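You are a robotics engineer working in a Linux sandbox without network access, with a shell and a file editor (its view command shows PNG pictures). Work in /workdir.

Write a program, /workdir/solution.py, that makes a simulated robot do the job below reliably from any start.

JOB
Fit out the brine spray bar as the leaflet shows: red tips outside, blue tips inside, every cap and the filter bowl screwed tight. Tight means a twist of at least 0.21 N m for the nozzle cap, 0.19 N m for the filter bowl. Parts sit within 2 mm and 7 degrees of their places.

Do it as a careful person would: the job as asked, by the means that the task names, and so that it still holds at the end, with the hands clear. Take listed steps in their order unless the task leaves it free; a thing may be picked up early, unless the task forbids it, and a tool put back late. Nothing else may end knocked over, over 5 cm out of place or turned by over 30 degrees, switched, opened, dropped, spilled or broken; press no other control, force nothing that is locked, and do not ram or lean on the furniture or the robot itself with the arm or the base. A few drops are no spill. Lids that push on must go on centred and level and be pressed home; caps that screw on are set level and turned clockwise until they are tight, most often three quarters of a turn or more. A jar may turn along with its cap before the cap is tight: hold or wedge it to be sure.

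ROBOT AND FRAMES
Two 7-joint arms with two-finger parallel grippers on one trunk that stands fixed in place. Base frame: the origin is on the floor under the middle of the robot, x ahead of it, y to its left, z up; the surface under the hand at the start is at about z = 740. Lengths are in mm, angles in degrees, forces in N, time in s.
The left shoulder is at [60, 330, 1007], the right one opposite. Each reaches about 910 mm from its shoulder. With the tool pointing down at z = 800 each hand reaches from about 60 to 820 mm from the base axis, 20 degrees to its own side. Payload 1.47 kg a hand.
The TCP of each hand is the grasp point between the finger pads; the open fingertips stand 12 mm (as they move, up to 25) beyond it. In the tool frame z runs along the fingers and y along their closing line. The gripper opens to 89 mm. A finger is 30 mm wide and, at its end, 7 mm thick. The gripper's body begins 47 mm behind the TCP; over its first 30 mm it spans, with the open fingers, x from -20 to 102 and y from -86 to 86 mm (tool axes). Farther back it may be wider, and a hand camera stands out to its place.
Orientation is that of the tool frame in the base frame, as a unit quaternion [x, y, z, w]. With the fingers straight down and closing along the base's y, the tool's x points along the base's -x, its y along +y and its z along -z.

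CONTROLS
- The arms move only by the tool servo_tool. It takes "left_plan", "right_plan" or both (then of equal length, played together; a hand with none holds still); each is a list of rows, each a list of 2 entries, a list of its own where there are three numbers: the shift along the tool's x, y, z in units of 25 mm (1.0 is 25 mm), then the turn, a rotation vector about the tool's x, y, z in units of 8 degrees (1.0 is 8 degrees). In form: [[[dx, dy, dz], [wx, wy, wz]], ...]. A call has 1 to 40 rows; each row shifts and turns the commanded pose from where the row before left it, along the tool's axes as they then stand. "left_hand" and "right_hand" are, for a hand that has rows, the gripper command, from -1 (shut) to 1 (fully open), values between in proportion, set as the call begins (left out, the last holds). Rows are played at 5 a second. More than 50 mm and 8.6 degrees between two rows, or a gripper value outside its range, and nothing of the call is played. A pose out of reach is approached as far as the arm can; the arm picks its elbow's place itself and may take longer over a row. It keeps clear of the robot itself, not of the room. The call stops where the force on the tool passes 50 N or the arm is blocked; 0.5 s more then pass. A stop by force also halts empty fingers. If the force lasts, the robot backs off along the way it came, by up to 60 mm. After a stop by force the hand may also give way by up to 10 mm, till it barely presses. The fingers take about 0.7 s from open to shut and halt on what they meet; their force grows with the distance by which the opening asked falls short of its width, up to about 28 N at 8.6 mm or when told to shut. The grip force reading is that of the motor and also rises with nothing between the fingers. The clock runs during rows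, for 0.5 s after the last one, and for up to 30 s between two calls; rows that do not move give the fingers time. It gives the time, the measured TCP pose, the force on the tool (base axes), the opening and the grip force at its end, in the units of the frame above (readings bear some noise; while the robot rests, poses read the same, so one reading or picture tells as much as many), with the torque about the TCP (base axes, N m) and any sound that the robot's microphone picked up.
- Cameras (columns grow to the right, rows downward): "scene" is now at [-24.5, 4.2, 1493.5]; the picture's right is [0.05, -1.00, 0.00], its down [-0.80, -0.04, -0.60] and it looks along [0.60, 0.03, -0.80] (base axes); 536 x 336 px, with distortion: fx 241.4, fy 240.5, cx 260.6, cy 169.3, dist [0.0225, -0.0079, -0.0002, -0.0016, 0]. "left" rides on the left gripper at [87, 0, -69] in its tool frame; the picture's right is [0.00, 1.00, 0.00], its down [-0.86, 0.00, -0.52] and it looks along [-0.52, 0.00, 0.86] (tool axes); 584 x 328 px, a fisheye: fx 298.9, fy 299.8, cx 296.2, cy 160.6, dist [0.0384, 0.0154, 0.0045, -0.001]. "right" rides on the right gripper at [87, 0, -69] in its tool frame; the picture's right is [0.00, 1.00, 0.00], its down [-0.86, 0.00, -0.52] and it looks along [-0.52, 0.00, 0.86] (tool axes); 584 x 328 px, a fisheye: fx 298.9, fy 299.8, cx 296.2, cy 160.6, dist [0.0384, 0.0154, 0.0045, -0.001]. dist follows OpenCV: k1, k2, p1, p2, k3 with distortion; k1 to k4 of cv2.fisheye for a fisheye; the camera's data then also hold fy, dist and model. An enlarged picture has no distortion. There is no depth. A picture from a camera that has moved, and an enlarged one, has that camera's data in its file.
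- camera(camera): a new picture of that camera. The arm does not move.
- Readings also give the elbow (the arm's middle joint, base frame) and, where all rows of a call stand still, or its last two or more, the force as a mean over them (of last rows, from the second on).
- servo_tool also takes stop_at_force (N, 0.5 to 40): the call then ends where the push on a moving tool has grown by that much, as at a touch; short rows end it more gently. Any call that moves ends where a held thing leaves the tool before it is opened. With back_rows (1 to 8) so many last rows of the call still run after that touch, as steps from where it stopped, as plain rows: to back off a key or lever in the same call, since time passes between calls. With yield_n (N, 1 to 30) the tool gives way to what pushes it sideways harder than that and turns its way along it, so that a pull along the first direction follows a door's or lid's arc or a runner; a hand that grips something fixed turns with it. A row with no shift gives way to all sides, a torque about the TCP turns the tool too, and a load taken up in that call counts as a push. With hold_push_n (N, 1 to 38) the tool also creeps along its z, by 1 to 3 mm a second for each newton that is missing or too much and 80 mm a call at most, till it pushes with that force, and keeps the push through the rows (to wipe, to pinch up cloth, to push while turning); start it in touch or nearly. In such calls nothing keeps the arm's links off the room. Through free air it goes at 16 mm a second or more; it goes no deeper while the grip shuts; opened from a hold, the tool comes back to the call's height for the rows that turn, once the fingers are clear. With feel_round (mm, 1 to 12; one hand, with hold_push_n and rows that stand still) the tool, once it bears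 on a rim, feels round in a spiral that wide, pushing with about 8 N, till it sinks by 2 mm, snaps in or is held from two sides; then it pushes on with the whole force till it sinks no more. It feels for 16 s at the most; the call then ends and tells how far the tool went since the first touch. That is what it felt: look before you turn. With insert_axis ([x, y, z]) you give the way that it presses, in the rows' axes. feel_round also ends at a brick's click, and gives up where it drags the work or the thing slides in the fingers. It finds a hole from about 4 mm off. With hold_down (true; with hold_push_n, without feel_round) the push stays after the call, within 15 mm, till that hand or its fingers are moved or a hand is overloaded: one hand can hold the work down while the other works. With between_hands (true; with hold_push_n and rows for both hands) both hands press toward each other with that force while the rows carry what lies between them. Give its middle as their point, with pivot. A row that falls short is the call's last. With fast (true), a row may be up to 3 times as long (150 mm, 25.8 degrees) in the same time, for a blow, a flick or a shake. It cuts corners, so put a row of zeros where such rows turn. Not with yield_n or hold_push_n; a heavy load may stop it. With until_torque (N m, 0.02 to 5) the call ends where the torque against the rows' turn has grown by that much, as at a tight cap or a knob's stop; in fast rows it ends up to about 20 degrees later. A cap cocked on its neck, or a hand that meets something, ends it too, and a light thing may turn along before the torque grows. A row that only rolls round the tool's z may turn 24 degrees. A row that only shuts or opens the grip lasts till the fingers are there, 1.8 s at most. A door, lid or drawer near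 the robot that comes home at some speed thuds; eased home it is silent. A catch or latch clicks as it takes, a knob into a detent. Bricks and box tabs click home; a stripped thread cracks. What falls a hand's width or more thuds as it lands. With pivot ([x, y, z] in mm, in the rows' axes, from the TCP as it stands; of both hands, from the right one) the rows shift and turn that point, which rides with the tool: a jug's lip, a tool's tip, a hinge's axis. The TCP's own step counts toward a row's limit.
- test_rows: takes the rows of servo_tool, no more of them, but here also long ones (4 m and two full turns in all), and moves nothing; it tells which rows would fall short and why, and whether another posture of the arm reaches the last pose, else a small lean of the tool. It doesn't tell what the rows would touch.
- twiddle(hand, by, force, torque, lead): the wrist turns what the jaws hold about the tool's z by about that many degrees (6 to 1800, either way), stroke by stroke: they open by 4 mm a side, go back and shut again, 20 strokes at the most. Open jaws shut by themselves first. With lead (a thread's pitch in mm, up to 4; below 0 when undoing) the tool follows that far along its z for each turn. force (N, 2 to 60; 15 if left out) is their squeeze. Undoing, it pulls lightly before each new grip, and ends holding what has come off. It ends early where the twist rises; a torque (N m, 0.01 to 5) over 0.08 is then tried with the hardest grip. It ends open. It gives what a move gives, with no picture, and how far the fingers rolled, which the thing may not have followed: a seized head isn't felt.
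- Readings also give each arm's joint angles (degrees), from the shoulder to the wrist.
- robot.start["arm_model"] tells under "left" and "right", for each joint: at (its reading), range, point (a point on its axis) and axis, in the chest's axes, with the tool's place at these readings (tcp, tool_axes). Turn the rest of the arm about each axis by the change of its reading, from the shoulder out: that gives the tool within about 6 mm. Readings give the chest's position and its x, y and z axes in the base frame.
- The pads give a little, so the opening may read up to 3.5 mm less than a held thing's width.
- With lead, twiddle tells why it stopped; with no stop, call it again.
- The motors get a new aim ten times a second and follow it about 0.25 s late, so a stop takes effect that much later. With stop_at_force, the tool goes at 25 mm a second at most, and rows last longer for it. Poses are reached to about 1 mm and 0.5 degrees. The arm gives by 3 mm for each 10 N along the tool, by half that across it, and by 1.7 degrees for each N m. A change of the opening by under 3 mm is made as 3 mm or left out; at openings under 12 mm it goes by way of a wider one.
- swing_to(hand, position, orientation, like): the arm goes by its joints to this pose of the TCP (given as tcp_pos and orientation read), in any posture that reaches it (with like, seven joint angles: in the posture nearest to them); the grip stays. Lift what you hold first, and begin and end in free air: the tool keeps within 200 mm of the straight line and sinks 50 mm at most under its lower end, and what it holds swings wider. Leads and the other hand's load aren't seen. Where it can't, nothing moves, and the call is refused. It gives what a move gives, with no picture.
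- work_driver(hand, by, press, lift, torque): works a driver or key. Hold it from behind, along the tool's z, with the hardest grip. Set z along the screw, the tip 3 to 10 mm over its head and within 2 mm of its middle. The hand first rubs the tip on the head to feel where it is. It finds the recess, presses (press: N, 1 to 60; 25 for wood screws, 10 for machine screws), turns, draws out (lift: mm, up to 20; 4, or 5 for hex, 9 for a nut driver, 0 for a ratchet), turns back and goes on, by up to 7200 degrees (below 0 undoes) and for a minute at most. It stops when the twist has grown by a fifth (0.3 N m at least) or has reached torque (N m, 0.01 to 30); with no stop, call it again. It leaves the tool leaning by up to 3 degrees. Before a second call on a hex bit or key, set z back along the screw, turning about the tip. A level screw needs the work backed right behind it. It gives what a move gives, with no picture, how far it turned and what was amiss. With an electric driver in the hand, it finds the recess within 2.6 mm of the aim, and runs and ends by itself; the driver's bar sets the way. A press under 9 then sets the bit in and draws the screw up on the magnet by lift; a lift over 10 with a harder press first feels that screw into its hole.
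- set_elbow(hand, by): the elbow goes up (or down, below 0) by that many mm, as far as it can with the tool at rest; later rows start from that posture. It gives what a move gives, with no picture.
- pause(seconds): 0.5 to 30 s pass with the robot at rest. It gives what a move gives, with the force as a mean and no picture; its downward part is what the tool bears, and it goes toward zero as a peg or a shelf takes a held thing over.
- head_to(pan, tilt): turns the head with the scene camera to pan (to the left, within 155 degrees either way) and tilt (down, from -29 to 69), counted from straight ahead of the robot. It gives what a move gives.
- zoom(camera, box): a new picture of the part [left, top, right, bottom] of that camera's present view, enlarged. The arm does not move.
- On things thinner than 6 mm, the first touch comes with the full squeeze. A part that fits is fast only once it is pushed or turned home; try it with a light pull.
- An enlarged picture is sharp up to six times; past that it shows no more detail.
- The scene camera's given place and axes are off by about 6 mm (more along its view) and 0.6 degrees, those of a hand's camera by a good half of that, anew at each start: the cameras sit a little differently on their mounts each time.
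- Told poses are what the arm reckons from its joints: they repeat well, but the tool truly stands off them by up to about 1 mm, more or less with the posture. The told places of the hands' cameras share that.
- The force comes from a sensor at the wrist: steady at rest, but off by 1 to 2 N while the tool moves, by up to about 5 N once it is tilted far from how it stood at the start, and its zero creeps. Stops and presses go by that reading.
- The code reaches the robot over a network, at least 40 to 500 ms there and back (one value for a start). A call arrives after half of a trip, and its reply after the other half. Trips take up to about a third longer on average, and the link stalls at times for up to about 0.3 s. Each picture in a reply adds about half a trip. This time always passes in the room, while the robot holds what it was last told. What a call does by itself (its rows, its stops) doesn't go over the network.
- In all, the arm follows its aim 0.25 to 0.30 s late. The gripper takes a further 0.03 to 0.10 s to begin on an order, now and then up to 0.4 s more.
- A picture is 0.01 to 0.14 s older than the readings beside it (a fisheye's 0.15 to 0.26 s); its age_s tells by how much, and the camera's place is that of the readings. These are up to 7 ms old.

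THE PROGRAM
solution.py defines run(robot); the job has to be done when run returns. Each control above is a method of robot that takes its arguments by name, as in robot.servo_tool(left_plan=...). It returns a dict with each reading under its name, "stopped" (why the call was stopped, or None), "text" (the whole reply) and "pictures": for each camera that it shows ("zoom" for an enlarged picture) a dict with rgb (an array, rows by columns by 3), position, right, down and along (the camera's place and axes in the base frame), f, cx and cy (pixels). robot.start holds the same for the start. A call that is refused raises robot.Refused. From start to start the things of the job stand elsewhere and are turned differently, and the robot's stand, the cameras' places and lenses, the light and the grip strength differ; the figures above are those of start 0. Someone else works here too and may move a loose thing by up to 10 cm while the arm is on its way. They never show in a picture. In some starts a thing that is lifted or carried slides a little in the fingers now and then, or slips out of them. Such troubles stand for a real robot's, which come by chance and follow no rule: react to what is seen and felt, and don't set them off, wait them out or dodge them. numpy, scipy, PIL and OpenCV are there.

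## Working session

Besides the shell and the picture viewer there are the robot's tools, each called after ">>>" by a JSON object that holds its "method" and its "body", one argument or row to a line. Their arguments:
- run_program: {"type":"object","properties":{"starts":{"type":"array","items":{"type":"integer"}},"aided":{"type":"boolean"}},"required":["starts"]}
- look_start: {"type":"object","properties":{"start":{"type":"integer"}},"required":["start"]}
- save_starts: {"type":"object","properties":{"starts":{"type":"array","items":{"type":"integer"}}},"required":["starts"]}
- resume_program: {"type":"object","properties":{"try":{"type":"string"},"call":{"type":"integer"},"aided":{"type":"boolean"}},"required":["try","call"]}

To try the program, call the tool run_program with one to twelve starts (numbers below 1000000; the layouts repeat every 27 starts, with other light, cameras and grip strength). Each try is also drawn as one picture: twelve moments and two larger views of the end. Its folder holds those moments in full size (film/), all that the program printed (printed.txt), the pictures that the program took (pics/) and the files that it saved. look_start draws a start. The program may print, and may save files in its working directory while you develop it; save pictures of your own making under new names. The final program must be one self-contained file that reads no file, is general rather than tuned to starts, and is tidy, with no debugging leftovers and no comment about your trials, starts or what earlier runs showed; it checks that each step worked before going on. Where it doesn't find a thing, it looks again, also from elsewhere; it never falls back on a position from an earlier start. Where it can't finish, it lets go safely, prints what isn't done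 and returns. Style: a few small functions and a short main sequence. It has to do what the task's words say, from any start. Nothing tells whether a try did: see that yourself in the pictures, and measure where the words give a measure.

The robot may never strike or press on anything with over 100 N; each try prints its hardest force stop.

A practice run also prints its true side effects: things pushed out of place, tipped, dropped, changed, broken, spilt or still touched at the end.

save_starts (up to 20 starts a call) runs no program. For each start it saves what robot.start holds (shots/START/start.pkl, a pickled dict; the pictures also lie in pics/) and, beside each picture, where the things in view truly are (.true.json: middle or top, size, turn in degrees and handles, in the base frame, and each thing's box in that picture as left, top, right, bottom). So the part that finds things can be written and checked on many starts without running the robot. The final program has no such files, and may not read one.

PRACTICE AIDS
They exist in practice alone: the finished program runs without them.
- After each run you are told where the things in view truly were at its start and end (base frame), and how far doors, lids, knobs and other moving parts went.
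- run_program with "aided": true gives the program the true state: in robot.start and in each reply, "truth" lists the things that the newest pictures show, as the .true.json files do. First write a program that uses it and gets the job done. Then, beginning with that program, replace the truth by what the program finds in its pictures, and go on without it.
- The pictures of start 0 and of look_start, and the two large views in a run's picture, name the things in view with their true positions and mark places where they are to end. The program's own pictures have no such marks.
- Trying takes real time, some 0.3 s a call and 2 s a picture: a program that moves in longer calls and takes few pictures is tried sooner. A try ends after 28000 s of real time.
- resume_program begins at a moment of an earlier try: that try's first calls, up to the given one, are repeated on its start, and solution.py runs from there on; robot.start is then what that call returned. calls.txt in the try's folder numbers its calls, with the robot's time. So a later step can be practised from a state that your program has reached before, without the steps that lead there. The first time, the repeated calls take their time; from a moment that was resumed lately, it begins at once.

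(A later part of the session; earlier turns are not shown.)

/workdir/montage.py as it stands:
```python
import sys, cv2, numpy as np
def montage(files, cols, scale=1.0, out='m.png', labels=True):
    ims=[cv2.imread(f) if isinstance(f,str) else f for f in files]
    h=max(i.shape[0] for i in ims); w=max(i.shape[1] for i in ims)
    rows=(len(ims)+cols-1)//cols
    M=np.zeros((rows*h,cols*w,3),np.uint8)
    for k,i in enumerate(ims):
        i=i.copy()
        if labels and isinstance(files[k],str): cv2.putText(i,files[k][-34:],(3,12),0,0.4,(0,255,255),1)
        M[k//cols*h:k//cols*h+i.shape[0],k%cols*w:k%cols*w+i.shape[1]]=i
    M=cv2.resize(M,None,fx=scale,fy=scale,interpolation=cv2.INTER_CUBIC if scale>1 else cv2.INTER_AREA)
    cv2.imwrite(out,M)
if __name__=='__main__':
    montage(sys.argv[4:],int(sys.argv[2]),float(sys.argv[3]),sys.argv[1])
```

View /workdir/v/a.png

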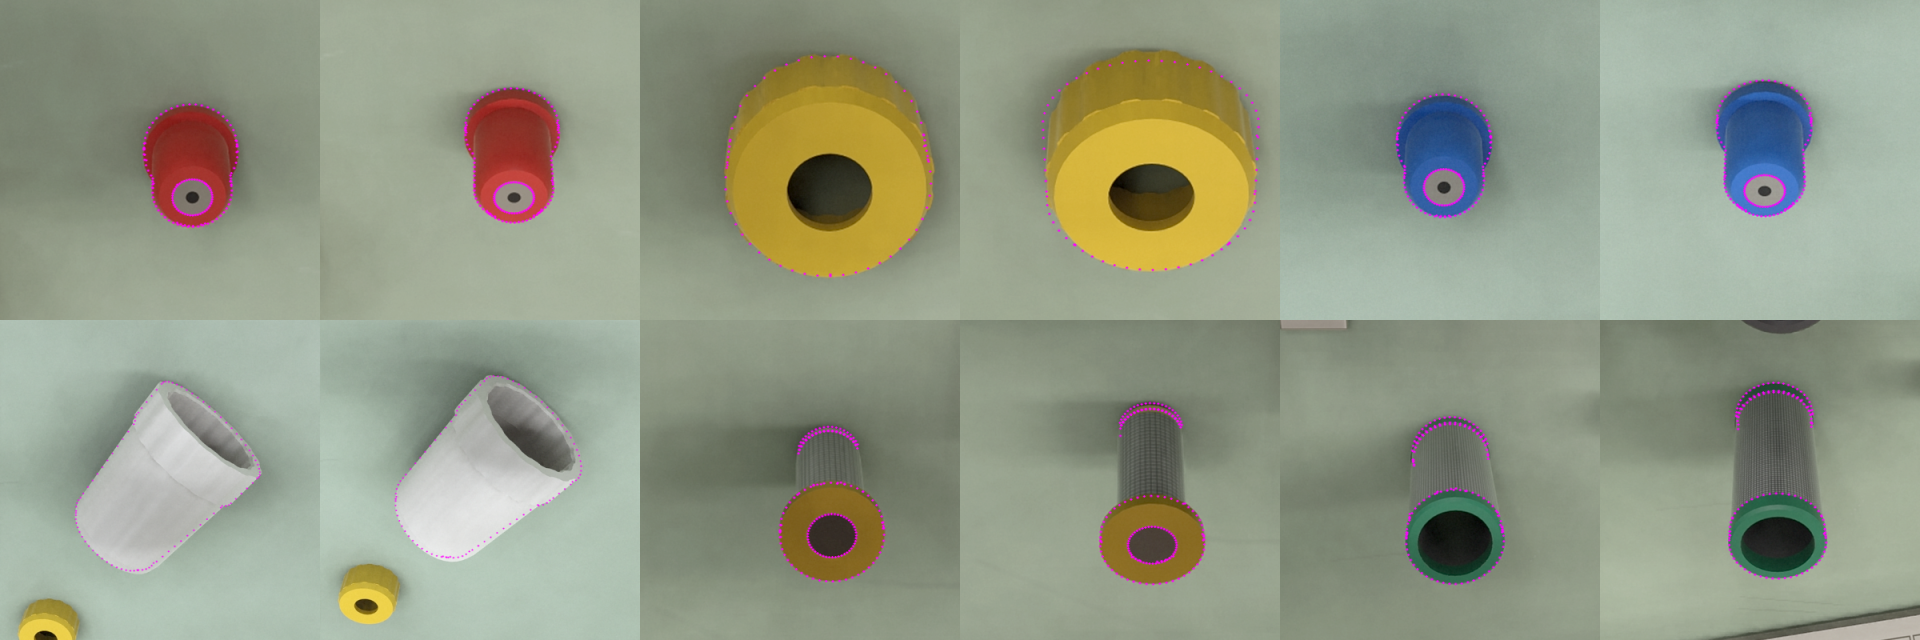

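```bash
cd /workdir; ls; ls dev runs; cat dev/s1_shapes.py
```

```text
dev
montage.py
pics
runs
shots
solution.py
start0
v
dev:
base.py
c1.py
cam.py
e1.py
e10.py
e11.py
e2.py
e3.py
e4.py
e5.py
e6.py
e7.py
e8.py
e9.py
exp.py
lib.py
m1.py
m2.py
m3.py
m3b.py
m4.py
m5.py
m6.py
m7.py
m8.py
metro.py
mot.py
s1_shapes.py
s2_vision.py
show.py
t1.py
truths.py
x0.npy
x3.npy
x3b.npy

runs:
002_start10
003_start0
004_start0
005_start0
006_start0
007_start0
007_start11
007_start5
007_start7
008_start0
008_start11
008_start5
008_start7
009_start0
010_start0
011_start0
012_start0
013_start0
014_start12
014_start14
014_start16
014_start4
"""Fits out the brine spray bar: strainers, red tips, blue tips, caps, filter screen, filter bowl.

Lengths are in mm and angles in degrees, in the base frame unless a comment says otherwise.
"""
from dataclasses import dataclass, replace

import cv2
import numpy as np
from scipy.ndimage import gaussian_filter1d
from scipy.optimize import least_squares
from scipy.spatial.transform import Rotation

TABLE = 740.0
UP = np.array([0.0, 0.0, 1.0])


class Trouble(Exception):
    """A step did not work out."""


# ---------------------------------------------------------------- shapes

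def unit(vector):
    return vector / np.linalg.norm(vector, axis=-1, keepdims=True)


def heading(degrees):
    angle = np.radians(degrees)
    return np.stack([np.cos(angle), np.sin(angle), 0 * angle], -1)


def bearing(vector):
    return np.degrees(np.arctan2(vector[..., 1], vector[..., 0]))


def spun(vector):
    """The rotation matrix of a rotation vector in degrees."""
    return Rotation.from_rotvec(vector, degrees=True).as_matrix()


def apart(a, b):
    """The level distance between points."""
    return np.linalg.norm((a - b)[..., :2], axis=-1)


def raised(point, z):
    return np.array([point[0], point[1], z])


def corners(boxes):
    """The eight corners of each box (x0, x1, y0, y1, z0, z1)."""
    return np.array([[(x, y, z) for x in b[0:2] for y in b[2:4] for z in b[4:6]] for b in boxes], float)


COLOURED, GREY, HOLLOW = 1, 2, 3


@dataclass(frozen=True)
class Kind:
    """A part as it stands when fitted; heights count from its foot."""
    name: str
    colour: str
    pieces: tuple    # cone pieces: lower radius, lower height, upper radius, upper height, surface
    disc: tuple      # radius and surface of the disc on its top
    lying: tuple     # on its side: height of its middle and slope of its axis
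    width: float     # across the pads
    holds: tuple     # standing: height that the pads hold, and how far the fingertips pass it
    side_hold: float  # lying: height that the pads hold
    rights: float    # the tilt from which it drops onto its foot
    seat: float      # height of its foot over the table when set in
    mouth: float     # height of its foot over the table when it meets the bar
    home: float      # height of its foot over the table at the end

    @property
    def length(self):
        return self.pieces[-1][3]

    @property
    def radius(self):
        return max(piece[0] for piece in self.pieces)


STRAINER = Kind('strainer', 'yellow',
                ((5.1, 0, 5.1, 1.5, COLOURED), (5, 1.5, 5, 26, GREY), (7.5, 26, 7.5, 28, COLOURED)),
                (3.5, GREY), (6.4, 5), 15, ((27, 7),), 27, 0, 48, 78, 48)
RED_TIP = Kind('red tip', 'red',
               ((7.5, 0, 7.5, 2, COLOURED), (6, 2, 6, 16, COLOURED), (6, 16, 4.8, 18, COLOURED)),
               (3, GREY), (6.7, -6), 12, ((12, 5),), 12, 25, 76, 78, 76)
BLUE_TIP = replace(RED_TIP, name='blue tip', colour='blue')
CAP = Kind('cap', 'yellow', ((15.7, 0, 15.7, 14, COLOURED), (15.7, 14, 14.3, 16, COLOURED)),
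           (6.5, HOLLOW), (15.8, 0), 32, ((10, 7),), 8, 30, 71, 82, 66)
SCREEN = Kind('filter screen', 'green',
              ((12.5, 0, 12.5, 5, COLOURED), (12, 5, 12, 55, GREY), (12.5, 55, 12.5, 60, COLOURED)),
              (9.5, HOLLOW), (12.5, 0), 25, ((30, 14), (48, 14)), 36, 0, 52, 62, 52)
BOWL = Kind('filter bowl', 'grey',
            ((26.7, 0, 26.7, 16, COLOURED), (25.3, 16, 22.5, 64, COLOURED), (22.5, 64, 20, 68, COLOURED)),
            (1, COLOURED), (25.4, -4), 54, ((11, 7),), 44, 0, 57, 62, 52)
KINDS = (STRAINER, RED_TIP, BLUE_TIP, CAP, SCREEN, BOWL)

# Fixed things in their own frames: x along the thing, z over the table. The bar's origin is under the filter head.
NOZZLES = (95.0, 175.0, 255.0, 335.0)
CLAMPS = (52.0, 215.0, 373.0)
RIM, BORE = 78.0, 8.08
BAR = ([(-55, -27, -6, 6, 27, 41), (27, 385, -12.5, 12.5, 21, 47), (380, 396, -15, 15, 19, 49),
        (-27, 27, -11, 11, 0, 64), (-11, 11, -27, 27, 0, 64), (-21, 21, -21, 21, 0, 64)]
       + [box for x in NOZZLES for box in ((x - 14, x + 14, -17, 17, 17, 51), (x - 11, x + 11, -11, 11, 51, RIM))]
       + [box for x in CLAMPS for box in ((x - 7, x + 7, -18, 18, 0, 52), (x - 9, x + 9, -42, 42, 0, 6))])
BLOCK = [(-91, 91, -23, 23, 0, 19)]
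LEAFLET = [(-215, 215, z / 2 - 6, 200, z, z + 30) for z in range(0, 270, 30)]


@dataclass
class Fixture:
    boxes: list
    origin: np.ndarray
    yaw: float

    def world(self, points):
        return self.origin + np.asarray(points, float) @ spun(self.yaw * UP).T


@dataclass(eq=False)
class Part:
    kind: Kind
    middle: np.ndarray
    axis: np.ndarray
    score: float = 0.0

    def at(self, height):
        return self.middle + self.axis * (height - self.kind.length / 2)

    @property
    def tilt(self):
        return np.degrees(np.arccos(np.clip(self.axis[2], -1, 1)))

    def moved(self, turn, shift):
        return replace(self, middle=turn @ self.middle + shift, axis=turn @ self.axis)

    def ring(self, radius, height, count=48):
        across = unit(np.cross(self.axis, [0.6, 0.64, 0.48]))
        spokes = heading(np.arange(count) * 360 / count)[:, :2] @ [across, np.cross(self.axis, across)]
        return self.at(height) + radius * spokes

    def hull(self):
        return np.vstack([self.ring(r, h, 16) for p in self.kind.pieces for r, h in (p[0:2], p[2:4])])


def standing(kind, foot):
    return Part(kind, foot + UP * kind.length / 2, UP)


def rest_poses(kind, place):
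    """The ways in which a part can rest on the table."""
    height, slope = kind.lying
    upright = standing(kind, raised(place, TABLE))
    axes = heading(np.arange(0, 360, 15)) * np.cos(np.radians(slope)) + UP * np.sin(np.radians(slope))
    flipped = [] if kind is SCREEN else [replace(upright, axis=-UP)]
    return [upright] + flipped + [Part(kind, raised(place, TABLE + height), axis) for axis in axes]
```

```bash
cd /workdir; cat dev/s2_vision.py; cat dev/lib.py; cat dev/t1.py
```

```text
# ---------------------------------------------------------------- seeing

# Each colour is a set of bounds (p, q, least, softness) on p * log(R/G) + q * log(B/G), with the table at zero,
# and a mix of R, G and B that rises toward it.
COLOURS = {
    'red': ([(1, 0, 0.5, 0.2), (0, 1, -0.27, 0.08)], (1, -1, 0)),
    'blue': ([(-1, 1, 0.6, 0.2), (0, 1, 0.2, 0.1)], (-1, 0, 1)),
    'green': ([(-1, 0, 0.25, 0.12), (0, -1, -0.1, 0.08)], (-1, 1, 0)),
    'yellow': ([(-1, -1, 0.18, 0.1), (1, 0, 0.03, 0.06)], (0.5, 0.5, -1)),
    'wood': ([(1, 0, 0.16, 0.04), (0, -1, 0.05, 0.04), (1, 1, -0.2, 0.06)], None),
    'grey': ([(1, 1, 0.1, 0.05), (1, -1, -0.16, 0.05), (-1, 1, -0.2, 0.05)], (1.2, -1.9, 1.2)),
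    'table': ([(1, 1, -0.16, 0.05), (-1, -1, -0.1, 0.05), (1, -1, -0.12, 0.05), (-1, 1, -0.13, 0.05)], None),
}


class View:
    """An enlarged picture. The mount holds the camera's shift and turn from its told place, in its own axes."""

    def __init__(self, picture, mount, hidden=()):
        self.rgb = picture['rgb'].astype(np.float32)
        self.f, self.centre = picture['f'], np.array([picture['cx'], picture['cy']])
        self.told = np.array(picture['position']), np.array([picture[k] for k in ('right', 'down', 'along')]).T
        self.mount, self.hidden = mount, hidden
        logs = np.log(cv2.GaussianBlur(self.rgb, (0, 0), 0.8) + 6)
        a, b, value = logs[..., 0] - logs[..., 1], logs[..., 2] - logs[..., 1], logs.max(2)
        table = (a + b < -0.16) & (a + b > -0.5) & (abs(a - b) < 0.2) & (value > 4.1)
        usual = (-0.11, -0.14, 5.0)
        tint = [np.median(c[table]) for c in (a, b, value)] if table.mean() > 0.05 else usual
        self.a, self.b, self.value = a - tint[0], b - tint[1], value - tint[2]
        self.balanced = self.rgb * np.exp(-np.array([tint[0], 0, tint[1]]) - tint[2]).astype(np.float32)

    def frame(self):
        position, axes = self.told
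        return position + axes @ self.mount[:3], axes @ spun(self.mount[3:])

    def project(self, points):
        position, axes = self.frame()
        local = (points - position) @ axes
        return self.centre + self.f * local[..., :2] / np.maximum(local[..., 2:], 5)

    def ground(self, pixel, z):
        position, axes = self.frame()
        ray = axes @ np.append((pixel - self.centre) / self.f, 1)
        return position + ray * (z - position[2]) / ray[2]

    def scale(self, point):
        """Pixels to a millimetre at a point."""
        position, axes = self.frame()
        return self.f / max((point - position) @ axes[:, 2], 5)

    def fill(self, image, points, value, corner=0):
        hull = cv2.convexHull(np.clip((self.project(points) - corner) * 16, -1e6, 1e6).astype(np.int32))
        cv2.fillConvexPoly(image, hull, value, shift=4)

    def cover(self, solids, margin=0):
        """The pixels that convex solids take up."""
        image = np.zeros(self.value.shape, np.uint8)
        for points in solids:
            self.fill(image, points, 1)
        return cv2.dilate(image, np.ones((2 * margin + 1,) * 2, np.uint8)) > 0

    def evidence(self, colour):
        """For each pixel, from 1 (has the colour) by 0 (can't tell) to -1."""
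        lit = np.clip((self.value + 1.0) / 0.3, 0, 1)
        if colour == 'shade':
            image = np.minimum(self.value, -0.7)
        elif colour == 'black':
            image = np.clip(np.minimum(-0.5 - self.value, 2 * (self.a + self.b + 0.05)) / 0.15, -1, 1)
        else:
            bounds = [(p * self.a + q * self.b - least) / soft for p, q, least, soft in COLOURS[colour][0]]
            image = np.clip(np.min(bounds, 0), -1, 1)
            image = image * np.where((image > 0) & (colour not in ('grey', 'table')), self.value > -2, lit)
        return np.where(self.cover(self.hidden), 0, image).astype(np.float32)

    def strength(self, colour):
        """A picture whose steepest rise lies on the edge of things of that colour."""
        return -self.value if colour == 'shade' else self.balanced @ np.array(COLOURS[colour][1], np.float32)


def sample(image, pixels):
    pixels = pixels.astype(np.float32)
    return cv2.remap(image, pixels[..., 0], pixels[..., 1], cv2.INTER_LINEAR)


def locate(views, marks, middle, span, step, yaws):
    """Finds where marks (x, y, z over the table, colour, weight) suit the pictures best: origin, yaw, score."""
    extent = max(np.hypot(mark[0], mark[1]) for mark in marks)
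    inner, outer = int(span / step), int((span + extent) / step) + 2
    steps = np.arange(-outer, outer + 1) * step
    grid = np.stack(np.meshgrid(steps, steps, [0.0], indexing='ij'), -1)[:, :, 0] + raised(middle, TABLE)
    maps = {}
    for z, colour in {mark[2:4] for mark in marks}:
        layers = np.array([sample(view.evidence(colour), view.project(grid + UP * z)) for view in views])
        maps[z, colour] = cv2.blur(layers.sum(0) / np.maximum((layers != 0).sum(0), 1).astype(np.float32), (3, 3))
    best, size = (None, 0, -np.inf), 2 * inner + 1
    for yaw in yaws:
        offsets = np.rint(np.array([mark[:2] for mark in marks]) @ spun(yaw * UP)[:2, :2].T / step).astype(int)
        total = np.zeros((size, size), np.float32)
        for (i, j), mark in zip(offsets + outer - inner, marks):
            total += mark[4] * maps[mark[2:4]][i:i + size, j:j + size]
        i, j = np.unravel_index(total.argmax(), total.shape)
        if total[i, j] > best[2]:
            best = grid[i + outer - inner, j + outer - inner], yaw, total[i, j]
    return best[0], best[1], best[2] / sum(abs(mark[4]) for mark in marks)


BAR_MARKS = ([(x, y, 60, 'black', 1) for x, y in ((0, 0), (14, 0), (-14, 0), (0, 14), (0, -14))]
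             + [(x, y, z, 'black', 1) for x in NOZZLES for y, z in ((0, 76), (-9, 48), (9, 48))]
             + [(x, y, 48, 'green', 1) for x in CLAMPS for y in (-10, 0, 10)]
             + [(x, 0, 44, 'green', -1) for x in (135, 295)] + [(x, 0, 44, 'table', -1) for x in (135, 295)]
             + [(x, y, 0, 'table', 0.5) for x in (0, 135, 295, 400) for y in (-75, 95)])
BLOCK_MARKS = [(x * (90 + d * end), y * (22 + d * (not end)), 18, 'wood', -np.sign(d))
               for d in (-12, -3, 3, 12) for side in (-1, 1)
               for x, y, end in [(x, side, False) for x in (-0.95, -0.5, 0, 0.5, 0.95)]
               + [(side, y, True) for y in (-0.6, 0, 0.6)]]
LEAFLET_MARKS = ([(x, y, 0, 'table', w) for x in range(-200, 201, 50) for y, w in ((-20, 1), (-5, 1))]
                 + [(x, z / 2, z, 'grey', 1) for x in range(-200, 201, 50) for z in (6, 20)]
                 + [(side * x, z / 2, z, 'grey', w) for side in (-1, 1) for z in (10, 30, 50)
                    for x, w in ((190, 1), (204, 1), (216, -1), (230, -1))])


def place_fixture(views, boxes, marks, middle, span, yaws):
    """A coarse search, then a fine one; None if the thing isn't there."""
    origin, yaw, _ = locate(views, marks, middle, span, 5, yaws)
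    origin, yaw, score = locate(views, marks, origin, 20, 1.5, yaw + np.arange(-3, 3.1, 0.5))
    return Fixture(boxes, origin, yaw) if score > 0.4 else None


def paint(view, part, corner=0, shape=None):
    """The part's surfaces as the view would show them."""
    image = np.zeros(shape or view.value.shape, np.uint8)
    sight = view.frame()[0] - part.at(0)
    eye, kind = sight @ part.axis, part.kind
    for r0, h0, r1, h1, surface in sorted(kind.pieces, key=lambda p: -abs(eye - (p[1] + p[3]) / 2)):
        view.fill(image, np.vstack([part.ring(r0, h0), part.ring(r1, h1)]), surface, corner)
    if eye > kind.length or (kind is CAP and unit(sight) @ part.axis < -0.75):
        view.fill(image, part.ring(kind.disc[0], kind.length), kind.disc[1], corner)
    elif eye < 0 and kind is SCREEN:
        view.fill(image, part.ring(kind.disc[0], 0), kind.disc[1], corner)
    return image


def window(image, corner, shape):
    """A part of a picture, with zeros beyond its edge."""
    return cv2.warpAffine(image, np.float32([[1, 0, -corner[0]], [0, 1, -corner[1]]]), shape[::-1],
                          flags=cv2.INTER_NEAREST)


def slide(view, part, colour, grey, span):
    """Shifts a part on its level to where it explains the evidence best; its score is the area explained."""
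    pixels = view.project(part.hull())
    corner = np.floor(pixels.min(0)).astype(int)
    shape = tuple(np.ceil(pixels.max(0) - corner + 1).astype(int)[::-1])
    pad, surfaces = int(span * view.scale(part.middle)), paint(view, part, corner, shape)
    around = (shape[0] + 2 * pad, shape[1] + 2 * pad)
    total = sum(cv2.matchTemplate(window(image, corner - pad, around), weights.astype(np.float32), cv2.TM_CCORR)
                for image, weights in ((colour, (surfaces == COLOURED) - 0.5 * (surfaces > COLOURED)),
                                       (grey, 0.3 * (surfaces == GREY))))
    _, score, _, place = cv2.minMaxLoc(total)
    middle = view.ground(view.project(part.middle) + place - pad, part.middle[2])
    return replace(part, middle=middle, score=score)


def outline(view, part):
    """Points on the edge of a part's coloured surfaces, with their outward normals in the picture."""
    kind, sight = part.kind, view.frame()[0] - part.middle
    rings = {p[i:i + 2] for p in kind.pieces for i in (0, 2)} | {(kind.disc[0], kind.length)}
    points = [part.ring(r, h) for r, h in rings]
    tangents = [np.cross(part.axis, ring - part.middle) for ring in points]
    toward = sight - part.axis * (sight @ part.axis)
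    distance = np.linalg.norm(toward) + 1e-6
    for r0, h0, r1, h1, _ in kind.pieces:
        cosine = (r0 + (r1 - r0) / (h1 - h0) * (sight @ part.axis + kind.length / 2 - h0)) / distance
        for side in (-1, 1) if abs(cosine) < 1 else ():
            spoke = (cosine * toward + side * np.sqrt(1 - cosine ** 2) * np.cross(part.axis, toward)) / distance
            ends = part.at(h0) + r0 * spoke, part.at(h1) + r1 * spoke
            points.append(np.linspace(*ends, int((h1 - h0) / kind.radius * 6) + 3)[1:-1])
            tangents.append(np.tile(ends[1] - ends[0], (len(points[-1]), 1)))
    points = np.vstack(points)
    pixels = view.project(points)
    normals = unit(view.project(points + 0.1 * unit(np.vstack(tangents))) - pixels + 1e-9) @ [[0, 1], [-1, 0]]
    surfaces = paint(view, part)
    sides = [np.clip(np.rint(pixels + side * 2 * normals).astype(int), 0, np.array(surfaces.shape[::-1]) - 1)
             for side in (-1, 1)]
    back, front = [surfaces[p[:, 1], p[:, 0]] for p in sides]
    keep = ((back == COLOURED) != (front == COLOURED)) & (back != HOLLOW) & (front != HOLLOW)
    return points[keep], (normals * np.where(back == COLOURED, 1, -1)[:, None])[keep]


def find_edges(view, colour, points, normals, span):
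    """Looks along the normals for where the colour falls off: points, normals and pixels of the edges found."""
    if len(points) == 0:
        return points, normals, normals
    pixels, reach = view.project(points), max(span * view.scale(points[0]), 3.5)
    steps = np.arange(-reach - 3, reach + 3, 0.25)
    lines = pixels[:, None] + steps[:, None] * normals[:, None]
    image, sideways = view.strength(colour), (normals @ [[0, 1], [-1, 0]])[:, None]
    profile = np.mean([sample(image, lines + k * sideways) for k in (-2, -1, 0, 1, 2)], 0)
    fall = -4 * gaussian_filter1d(profile, 4, axis=1, order=1, mode='nearest')
    index = (fall * np.exp(-0.5 * (steps / reach) ** 2)).argmax(1)
    found = pixels + steps[index, None] * normals
    inside = ((lines[:, [0, -1]] > 2) & (lines[:, [0, -1]] < np.array(image.shape[::-1]) - 3)).all((1, 2))
    good = inside & (abs(steps[index]) < reach) & (fall[np.arange(len(fall)), index] > 0.012)
    return points[good], normals[good], found[good]


def refine(view, part, give, sway, axes=np.eye(3), spans=(3, 1.5, 0.8, 0.5)):
    """Fits a part's outline to the picture. Along the axes it may move by about give and turn by about sway.

    The score is the share of the outline that lies on an edge.
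    """
    state, fitted, share = np.zeros(6), part, 0.0
    prior = np.diag(1 / np.array([*give, *sway], float) ** 2)
    for span in spans:
        wanted, normals = outline(view, fitted)
        points, normals, pixels = find_edges(view, part.kind.colour, wanted, normals, span)
        if len(points) < 8:
            return replace(fitted, score=0.0)
        scale, now = view.scale(fitted.middle), view.project(points)
        errors = ((pixels - now) * normals).sum(1) / scale
        by_shift = np.stack([((view.project(points + 0.1 * a) - now) * normals).sum(1) for a in axes.T], 1) * 10 / scale
        slopes = np.hstack([by_shift, np.radians(np.cross((points - fitted.middle) @ axes, by_shift))])
        noise, change = max(0.15, 0.7 / scale), np.zeros(6)
        for tolerance in np.geomspace(max(span, noise), max(span / 5, noise), 6):
            weights = 0.2 / noise ** 2 / (1 + ((errors - slopes @ change) / tolerance) ** 2) ** 2
            change = np.linalg.solve(slopes.T * weights @ slopes + prior, slopes.T @ (weights * errors) - prior @ state)
        state += change
        share = (abs(errors - slopes @ change) < 2.5 * noise).sum() / len(wanted)
        fitted = replace(part, middle=part.middle + axes @ state[:3], axis=spun(axes @ state[3:]) @ part.axis)
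    return replace(fitted, score=share)


def likeness(view, part, colour):
    """From 0 to 1: how well a part's surfaces have its colour, and their surroundings don't."""
    surfaces = paint(view, part)
    if not (surfaces == COLOURED).any():
        return 0.0
    distance = cv2.distanceTransform((surfaces == 0).astype(np.uint8), cv2.DIST_L2, 3) / view.scale(part.middle)
    band = (distance > 1) & (distance < 2 + part.kind.radius / 3)
    return colour[surfaces == COLOURED].mean() - np.maximum(colour[band], 0).sum() / max(band.sum(), 1)


def recognise(view, kinds, pixel, colour, grey):
    """The part, at rest on the table, that explains a patch of colour best."""
    guesses = []
    for kind in kinds:
        poses = rest_poses(kind, view.ground(pixel, TABLE + kind.length / 2))
        first = sorted((slide(view, p, colour, grey, kind.length * 0.6) for p in poses), key=lambda p: -p.score)
        guesses += [slide(view, part, colour, grey, 4) for part in first[:5]]
    best = max(guesses, key=lambda part: part.score * (1.03 if part.tilt < 1 else 1))
    best = refine(view, best, (3, 3, 0.1), (0.2, 0.2, 10))
    return replace(best, score=likeness(view, best, colour))


def detect(view, solids, kinds=KINDS):
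    """The parts that lie on the table in a view. Solids are known things that may hide them or mimic them."""
    known, table, parts = view.cover(solids, 2), view.evidence('table'), []
    grey = np.where(known, 0, view.evidence('grey')).astype(np.float32)
    scale = view.scale(view.ground(np.array(known.shape[::-1]) / [2, 4], TABLE))
    for name in dict.fromkeys(kind.colour for kind in kinds):
        group = [kind for kind in KINDS if kind.colour == name]
        colour = view.evidence(name)
        colour[known] = np.maximum(colour[known], 0) * (name not in ('green', 'grey'))
        fresh = (colour > 0.3) & ~known
        for _ in range(25):
            _, labels, stats, middles = cv2.connectedComponentsWithStats(fresh.astype(np.uint8))
            areas = stats[1:, cv2.CC_STAT_AREA]
            if not len(areas) or areas.max() < (600 if name == 'grey' else 25) * scale ** 2:
                break
            index = areas.argmax() + 1
            patch = labels == index
            border = (cv2.dilate(patch.astype(np.uint8), np.ones((int(12 * scale),) * 2)) > 0) & ~patch & ~known
            if (table[border] > 0).sum() > 0.25 * border.sum() and areas.max() < 9000 * scale ** 2:
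                part = recognise(view, group, middles[index], colour, grey)
                spot = view.cover([part.hull()], int(scale + 1))
                if part.score > 0.35 and (spot & patch).any():
                    parts.append(part)
                    colour[spot], patch = 0, spot
            fresh &= ~patch
    return parts


import sys,pickle,glob,json,time
sys.path.insert(0,'/workdir'); sys.path.insert(0,'/workdir/dev')
from montage import montage
for _f in sorted(glob.glob('/workdir/dev/s[0-9]_*.py')): exec(compile(open(_f).read(),_f,'exec'))
np.set_printoptions(suppress=True,linewidth=200,precision=2)
def bgr(v,g=.7): return (255*(v.rgb[:,:,::-1]/255)**g).astype(np.uint8).copy()
def draw_part(im,v,p,col=(255,0,255)):
    pts,n=outline(v,p)
    for u in v.project(pts): cv2.circle(im,tuple(np.rint(u*16).astype(int)),14,col,-1,cv2.LINE_AA,4)
def draw_fix(im,v,f,col=(0,0,255)):
    for c in f.world(corners(f.boxes)):
        u=(np.clip(v.project(c),-3000,3000)*16).astype(np.int32); cv2.polylines(im,[cv2.convexHull(u)],True,col,1,cv2.LINE_AA,4)
def load_pic(png):
    p=json.load(open(png[:-4]+'.json')); p['rgb']=cv2.imread(png)[:,:,::-1].copy(); return p
def zooms(run):
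    log=pickle.load(open(run+'/log.pkl','rb'))
    return [dict(r['pictures']['zoom'],tag=r.get('tag'),rd=r.get('readings'),truth=r.get('truth')) for n,k,r in log if n=='zoom']
_x3=np.load('/workdir/dev/x3.npy')[6:].reshape(8,6)
_g=[(2.92,-.04,-.65),(4.07,.2,-1.63),(1.47,-.24,-.27),(1.49,-.05,-.79),(1.46,.35,-.97),(2.11,.91,-.74),(3.77,.1,-1.5),(2.88,.17,-.67)]
MOUNT={}
for _i,_k in enumerate([(s,h) for s in(0,7,11,5) for h in('left','right')]):
    MOUNT[_k]=_x3[_i].copy(); MOUNT[_k][:3]+=np.array(_g[_i])@np.array([[0,-.856,-.517],[1,0,0],[0,-.517,.856]])
NAMES={'tip strainer':STRAINER,'red spray tip':RED_TIP,'blue spray tip':BLUE_TIP,'nozzle cap':CAP,'filter screen':SCREEN,'filter bowl':BOWL}
from lib import *
ims=[]
for s in (0,7,11,5):
    Z=[p for p in zooms(f'runs/007_start{s}') if not p['tag'].startswith('finger')]
    T=pickle.load(open(f'runs/007_start{s}/log.pkl','rb'))[-1][2]
    for i,p in enumerate(Z):
        name,h=p['tag'].rsplit(' ',1); v=View(p,MOUNT[s,h]); t=time.time(); K=NAMES[name]
        D=[d for d in detect(v,[],[K])]; im=bgr(v); txt=''
        for d in D:
            draw_part(im,v,d); tr=min(T,key=lambda t:np.linalg.norm(t['centre']-d.middle))
            if np.linalg.norm(v.project(d.middle)-292)<150: txt+=f' {d.kind.name} {d.middle-tr["centre"]} tilt {d.tilt:.0f} b {bearing(d.axis):.0f}/{tr["yaw"]} s {d.score:.2f}'
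        if i%3==2 or not txt: print(s,name,f'{time.time()-t:.1f}s',len(D),txt)
        if s==0 and i%3!=1: ims.append(im[92:492,92:492] if 'bowl' not in name else cv2.resize(im,(400,400)))
montage(ims,6,.8,'v/a.png')
```

```bash
cd /workdir; cat dev/mot.py; cat dev/exp.py; cat dev/e11.py; cat dev/m7.py; cat dev/truths.py; cat dev/show.py
```

```text
import pickle
import cv2
import numpy as np
from scipy.spatial.transform import Rotation

STILL = [[0, 0, 0], [0, 0, 0]]
LOG = []

def turned(axis, degrees):
    return Rotation.from_euler(axis, degrees, degrees=True).as_matrix()

def tool_axes(yaw, lean=0.0):
    return turned('z', yaw) @ np.diag([-1.0, 1.0, -1.0]) @ turned('y', lean)

def fingertip(width):
    return np.sqrt(55 ** 2 - (width / 2 - 9) ** 2) - 29.9

def proj(p,X):
    X=np.asarray(X,float); M=np.array([p['right'],p['down'],p['along']],float).T; c=(X-p['position'])@M
    x,y=c[...,0]/c[...,2],c[...,1]/c[...,2]
    if p.get('model')=='fisheye':
        r=np.hypot(c[...,0],c[...,1])+1e-12; t=np.arctan2(r,c[...,2]); k=p['dist']
        td=t*(1+k[0]*t**2+k[1]*t**4+k[2]*t**6+k[3]*t**8); x,y=c[...,0]/r*td,c[...,1]/r*td
    return np.stack([p['f']*x+p['cx'],p.get('fy',p['f'])*y+p['cy']],-1)

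class Hand:
    def __init__(s, robot, side):
        s.robot, s.side = robot, side
        s.sign = 1 if side == 'left' else -1
        s.shoulder = np.array([60.0, 330.0 * s.sign, 1007.0])
        s.read(robot.start)
        s.aim, s.aim_rot = s.pos, s.rot
        s.lean = 0.0
        yaw = np.degrees(np.arctan2(-s.rot[0, 1], s.rot[1, 1]))
        guess = s.azimuth(s.pos) + 180 + robot.start[side + '_joint angles'][6] * s.sign
        s.yaw = guess + (yaw - guess + 180) % 360 - 180
        c = robot.camera(camera=side)['pictures'][side]
        s.cam = dict(c, position=s.rot.T @ (c['position'] - s.pos), **{k: s.rot.T @ c[k] for k in ('right', 'down', 'along')})
    def azimuth(s, p):
        return np.degrees(np.arctan2(p[1] - s.shoulder[1], p[0] - s.shoulder[0]))
    def read(s, r):
        s.last = r
        s.pos = np.array(r[s.side + '_tcp_pos'], float)
        s.rot = Rotation.from_quat(r[s.side + '_orientation']).as_matrix()
        s.width = r[s.side + '_width']
        s.force = np.array(r[s.side + '_force'])
    def call(s, name, **kw):
        r = getattr(s.robot, name)(**kw)
        LOG.append((name, {k: v for k, v in kw.items() if 'plan' not in k}, r))
        if 'left_tcp_pos' in r:
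            s.read(r)
        return r
    def sync(s):
        s.aim = s.pos + np.clip(s.aim - s.pos, -0.6, 0.6)
        w = Rotation.from_matrix(s.aim_rot @ s.rot.T).as_rotvec()
        s.aim_rot = Rotation.from_rotvec(np.clip(w, -0.005, 0.005)).as_matrix() @ s.rot
    def rows(s, way, step):
        p, R, yaw, lean, rows = s.aim, s.aim_rot, s.yaw, s.lean, []
        for w in way:
            q = np.array(w[0], float); y = w[1] if len(w) > 1 else yaw; l = w[2] if len(w) > 2 else lean
            n = int(np.ceil(max(np.linalg.norm(q - p) / step, np.hypot(y - yaw, l - lean) / 7.5, 1)))
            d = (q - p) / n
            for k in np.arange(1, n + 1) / n:
                Q = tool_axes(yaw + k * (y - yaw), lean + k * (l - lean))
                rows.append([(R.T @ d / 25).tolist(), (np.degrees(Rotation.from_matrix(R.T @ Q).as_rotvec()) / 8).tolist()])
                R = Q
            p, yaw, lean = q, y, l
        return rows, (p, R, yaw, lean)
    def move(s, *way, grip=None, step=45.0, rest=2, sync=True, **kw):
        rows, end = s.rows(way, step)
        rows += [STILL] * rest
        if grip is not None:
            kw[s.side + '_hand'] = float(np.clip(grip / 44.5 - 1, -1, 1))
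        for i in range(0, len(rows), 40):
            r = s.call('servo_tool', **{s.side + '_plan': rows[i:i + 40]}, **kw)
            if r['stopped']: break
        s.aim, s.aim_rot, s.yaw, s.lean = end
        s.off = s.pos - s.aim
        if sync: s.sync()
        return r
    def grip(s, width, n=1):
        return s.move(grip=width, rest=n)
    def settle(s, p, tol=0.25, tries=6):
        p = np.array(p, float)
        s.move((p,))
        for i in range(tries):
            e = np.abs(s.pos - p)[:2] > tol
            if not e.any(): break
            s.move((p + np.r_[e * 2.5 * (-1) ** i, 0],), (p + np.r_[e * 2.5 * (-1) ** i, 0],), (p,), rest=3)
        return i
    def zoom(s, X, half, tag=''):
        u, v = proj(s.cam, s.rot.T @ (np.array(X) - s.pos)); H, W = s.cam['rgb'].shape[:2]
        u = np.clip(u, half, W - half); v = np.clip(v, half, H - half)
        r = s.call('zoom', camera=s.side, box=[int(u - half), int(v - half), int(u + half), int(v + half)])
        r['readings'] = s.last; r['tag'] = tag + ' ' + s.side
        return r['pictures']['zoom']
    def show(s, tag=''):
        r, h = s.last, s.side
        print(tag, 't', r['time_s'], r[h+'_tcp_pos'], 'off', s.off.round(1), 'F', r[h+'_force'], 'T', r[h+'_torque'], 'w', r[h+'_width'], 'gf', r[h+'_grip_force'], 'q7', r[h+'_joint angles'][6], 'stop', r['stopped'])

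def save():
    pickle.dump(LOG, open('log.pkl', 'wb'))
import sys
OUT=open('out.txt','w')
def print(*a):
    OUT.write(' '.join(str(x) for x in a)+'\n'); OUT.flush()
def brief(h,tag):
    r=h.last; s=h.side
    print(tag,r['time_s'],r[s+'_tcp_pos'],'F',r[s+'_force'],'T',r[s+'_torque'],'w',r[s+'_width'],'gf',r[s+'_grip_force'],(r['stopped'] or '')[:60],r.get('sound',''))
def pick(h,xy,zt,w,yaw,tag):
    P=np.array([*xy,zt+fingertip(w)])
    h.move(([*h.aim[:2],920],),([*xy,920],yaw),grip=w+14)
    h.move((P+[0,0,35]+tool_axes(yaw)@[-60,0,0],),rest=3); h.zoom([*xy,zt],60,tag+' top')
    h.move((P+[0,0,35],),(P,),step=25); h.settle(P); h.zoom([*xy,zt],60,tag+' open')
    h.grip(w-4,4); brief(h,tag+' closed'); h.zoom([*xy,zt],60,tag+' closed')
    h.move((P+[0,0,20],),step=10,rest=0); h.move(([*xy,920],)); brief(h,tag+' lifted')
    return P[2]-740
def txt(r): return [l for l in r['text'].split('\n') if not l.startswith(('left','right','chest','head','time'))]
def resync(h):
    yaw = np.degrees(np.arctan2(-h.rot[0, 1], h.rot[1, 1])); guess = h.azimuth(h.pos) + 180 + h.last[h.side + '_joint angles'][6] * h.sign
    h.yaw = guess + (yaw - guess + 180) % 360 - 180; h.sync()
def proof(h,w):
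    h.grip(0,3); brief(h,'grip')
    y0=h.yaw
    for k in range(3):
        r=h.move((h.aim,h.yaw-3),rest=3); brief(h,'turn 3'); print(np.degrees(np.arctan2(-h.rot[0, 1], h.rot[1, 1]))%360,txt(r))
        if abs(r[h.side+'_torque'][2])>.35: break
    h.grip(w,3)
def polar(h,az,r,z): return np.array([h.shoulder[0]+r*np.cos(np.radians(az)),h.shoulder[1]+r*np.sin(np.radians(az)),z])
def park(h,pan):
    az=pan+55*h.sign; rel=np.clip(h.yaw-h.azimuth(h.aim),60,300); a0=h.azimuth(h.aim); r0=np.hypot(*(h.aim-h.shoulder)[:2])
    h.move(([*h.aim[:2],max(h.aim[2],1040)],),*[(polar(h,a0+k*(az-a0),r0+k*(330-r0),1040),a0+k*(az-a0)+rel) for k in (.25,.5,.75,1)],grip=0)
    print('park',h.side,h.off.round(1),h.last[h.side+'_joint angles'],h.last[h.side+'_elbow'],h.last['stopped'])
def run(robot):
    H=[Hand(robot,'left'),Hand(robot,'right')]; pan=robot.start['head pan, tilt'][0]
    for h in H: park(h,pan)
    r=h.call('camera',camera='scene'); r['tag']='scene'
    for box in ([118,60,418,250],[168,90,368,220]):
        z=h.call('zoom',camera='scene',box=box); z['tag']='scene'
    blk=[t for t in r['truth'] if 'block' in t['name']][0]; a=np.radians(blk['yaw']); print(blk)
    U=np.array([np.cos(a),np.sin(a),0]); V=np.array([-U[1],U[0],0]); O=np.array([*blk['centre'][:2],740])+110*V
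    used=None
    for u in (-200,20,240,460):
        T=O+u*U-30*V; h=min(H,key=lambda h:np.linalg.norm(h.shoulder-T))
        if used not in (None,h): park(used,pan)
        used=h; az=h.azimuth(T); yaw=az+(270 if h.sign>0 else 90)
        P=T+[0,0,230]; d=P-h.shoulder; rad=np.hypot(*d[:2]); P[:2]=h.shoulder[:2]+d[:2]*min(1,660/rad)
        h.move(([*P[:2],1040],yaw),(P,)); print('station',u,h.off.round(1),h.last[h.side+'_joint angles'],h.last[h.side+'_elbow'],h.last['stopped'])
        z=h.call('zoom',camera=h.side,box=[86,0,506,300]); z['tag']='wide '+h.side; z['readings']=h.last
    rng=np.random.default_rng(int(O[0]+O[1])); res=[]
    for i in range(60):
        az=h.azimuth(h.aim)+rng.uniform(-25,25)
        lean=0 if i<24 else rng.uniform(-50,60); rel=rng.uniform(20,340)
        rad=rng.choice([rng.uniform(690,740),rng.uniform(130,300)]) if i<24 else rng.uniform(200,850)
        P=polar(h,az,rad,rng.uniform(770,920)); mid=polar(h,az,480,930)
        rows,_=h.rows([(mid,az+rel,0),(P,az+rel,lean)],45)
        if len(rows)>40: rows=rows[:0]+h.rows2([(mid,az+rel,0),(P,az+rel,lean)])
        t=robot.test_rows(**{h.side+'_plan':rows}); res.append((h.side,P,az,rel,lean,rad,t['text']))
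    LOG.append(('reach',{},res)); save()
def rows2(s,way):
    p,R,yaw,lean,rows=s.aim,s.aim_rot,s.yaw,s.lean,[]
    for q,y,l in way:
        n=8; d=(q-p)/n
        for k in np.arange(1,n+1)/n:
            Q=tool_axes(yaw+k*(y-yaw),lean+k*(l-lean)); rows.append([(R.T@d/25).tolist(),(np.degrees(Rotation.from_matrix(R.T@Q).as_rotvec())/8).tolist()]); R=Q
        p,yaw,lean=q,y,l
    return rows
Hand.rows2=rows2
from metro import *
np.set_printoptions(suppress=True,linewidth=200)
x3=np.load('dev/x3.npy')[6:].reshape(8,6)
TX=np.array([0,-.856,-.517]);TY=np.array([1.,0,0]);TZ=np.array([0,-.517,.856])
def cor(p,i,g):
    x=x3[i].copy(); x[:3]+=g[0]*TX+g[1]*TY+g[2]*TZ
    if len(g)>3: x[3:]+=g[3:6]
    return corrected(p,x)
out=[]
for k,s in enumerate((0,7,11,5)):
    Z=zooms(f'runs/008_start{s}')
    for j,h in enumerate(('left','right')):
        i=2*k+j; L=[p for p in Z if p['tag'].endswith(h)]
        c0=np.array(L[1]['rd'][h+'_tcp_pos']); c0[2]=818
        obs=[]
        for p in L:
            q=cor(p,i,(2,0,-1)); c=coarse(q,c0,8.08,6); uv=edges(q,c,8.08,1,0.6); obs.append((p,uv))
        def res(x,free):
            g=x[4:]
            return np.concatenate([np.linalg.norm(ponz(cor(p,i,g),uv,x[2])[:,:2]-x[:2],axis=1)-x[3] for p,uv in obs]+[[(x[2]-818)*3]])
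        for n in (3,6):
            r=least_squares(res,np.r_[c0,8.08,np.zeros(n)],args=(n,),loss='soft_l1',f_scale=.15)
            print(s,h,n,r.x.round(2),'mad',np.median(np.abs(r.fun)).round(3))
import json,glob,numpy as np
def things(s):
    out={}
    for f in glob.glob(f'/workdir/shots/{s}/pics/*.true.json'):
        for t in json.load(open(f))['things']: out[(t['name'],tuple(t['centre']))]=t
    return list(out.values())
import sys,glob,pickle,cv2,numpy as np
sys.path.insert(0,'.')
from montage import montage
run=sorted(glob.glob('runs/'+sys.argv[1]+'*'))[-1]
log=pickle.load(open(run+'/log.pkl','rb')); ims=[]
pat=sys.argv[4] if len(sys.argv)>4 else ''
for n,k,r in log:
    if n=='zoom' and pat in r.get('tag',''):
        im=(255*(r['pictures']['zoom']['rgb'][:,:,::-1]/255)**.7).astype(np.uint8).copy(); cv2.putText(im,r.get('tag',''),(5,30),0,1,(255,255,255),2); ims.append(im)
montage(ims,int(sys.argv[2]),float(sys.argv[3]),'v/a.png')
```

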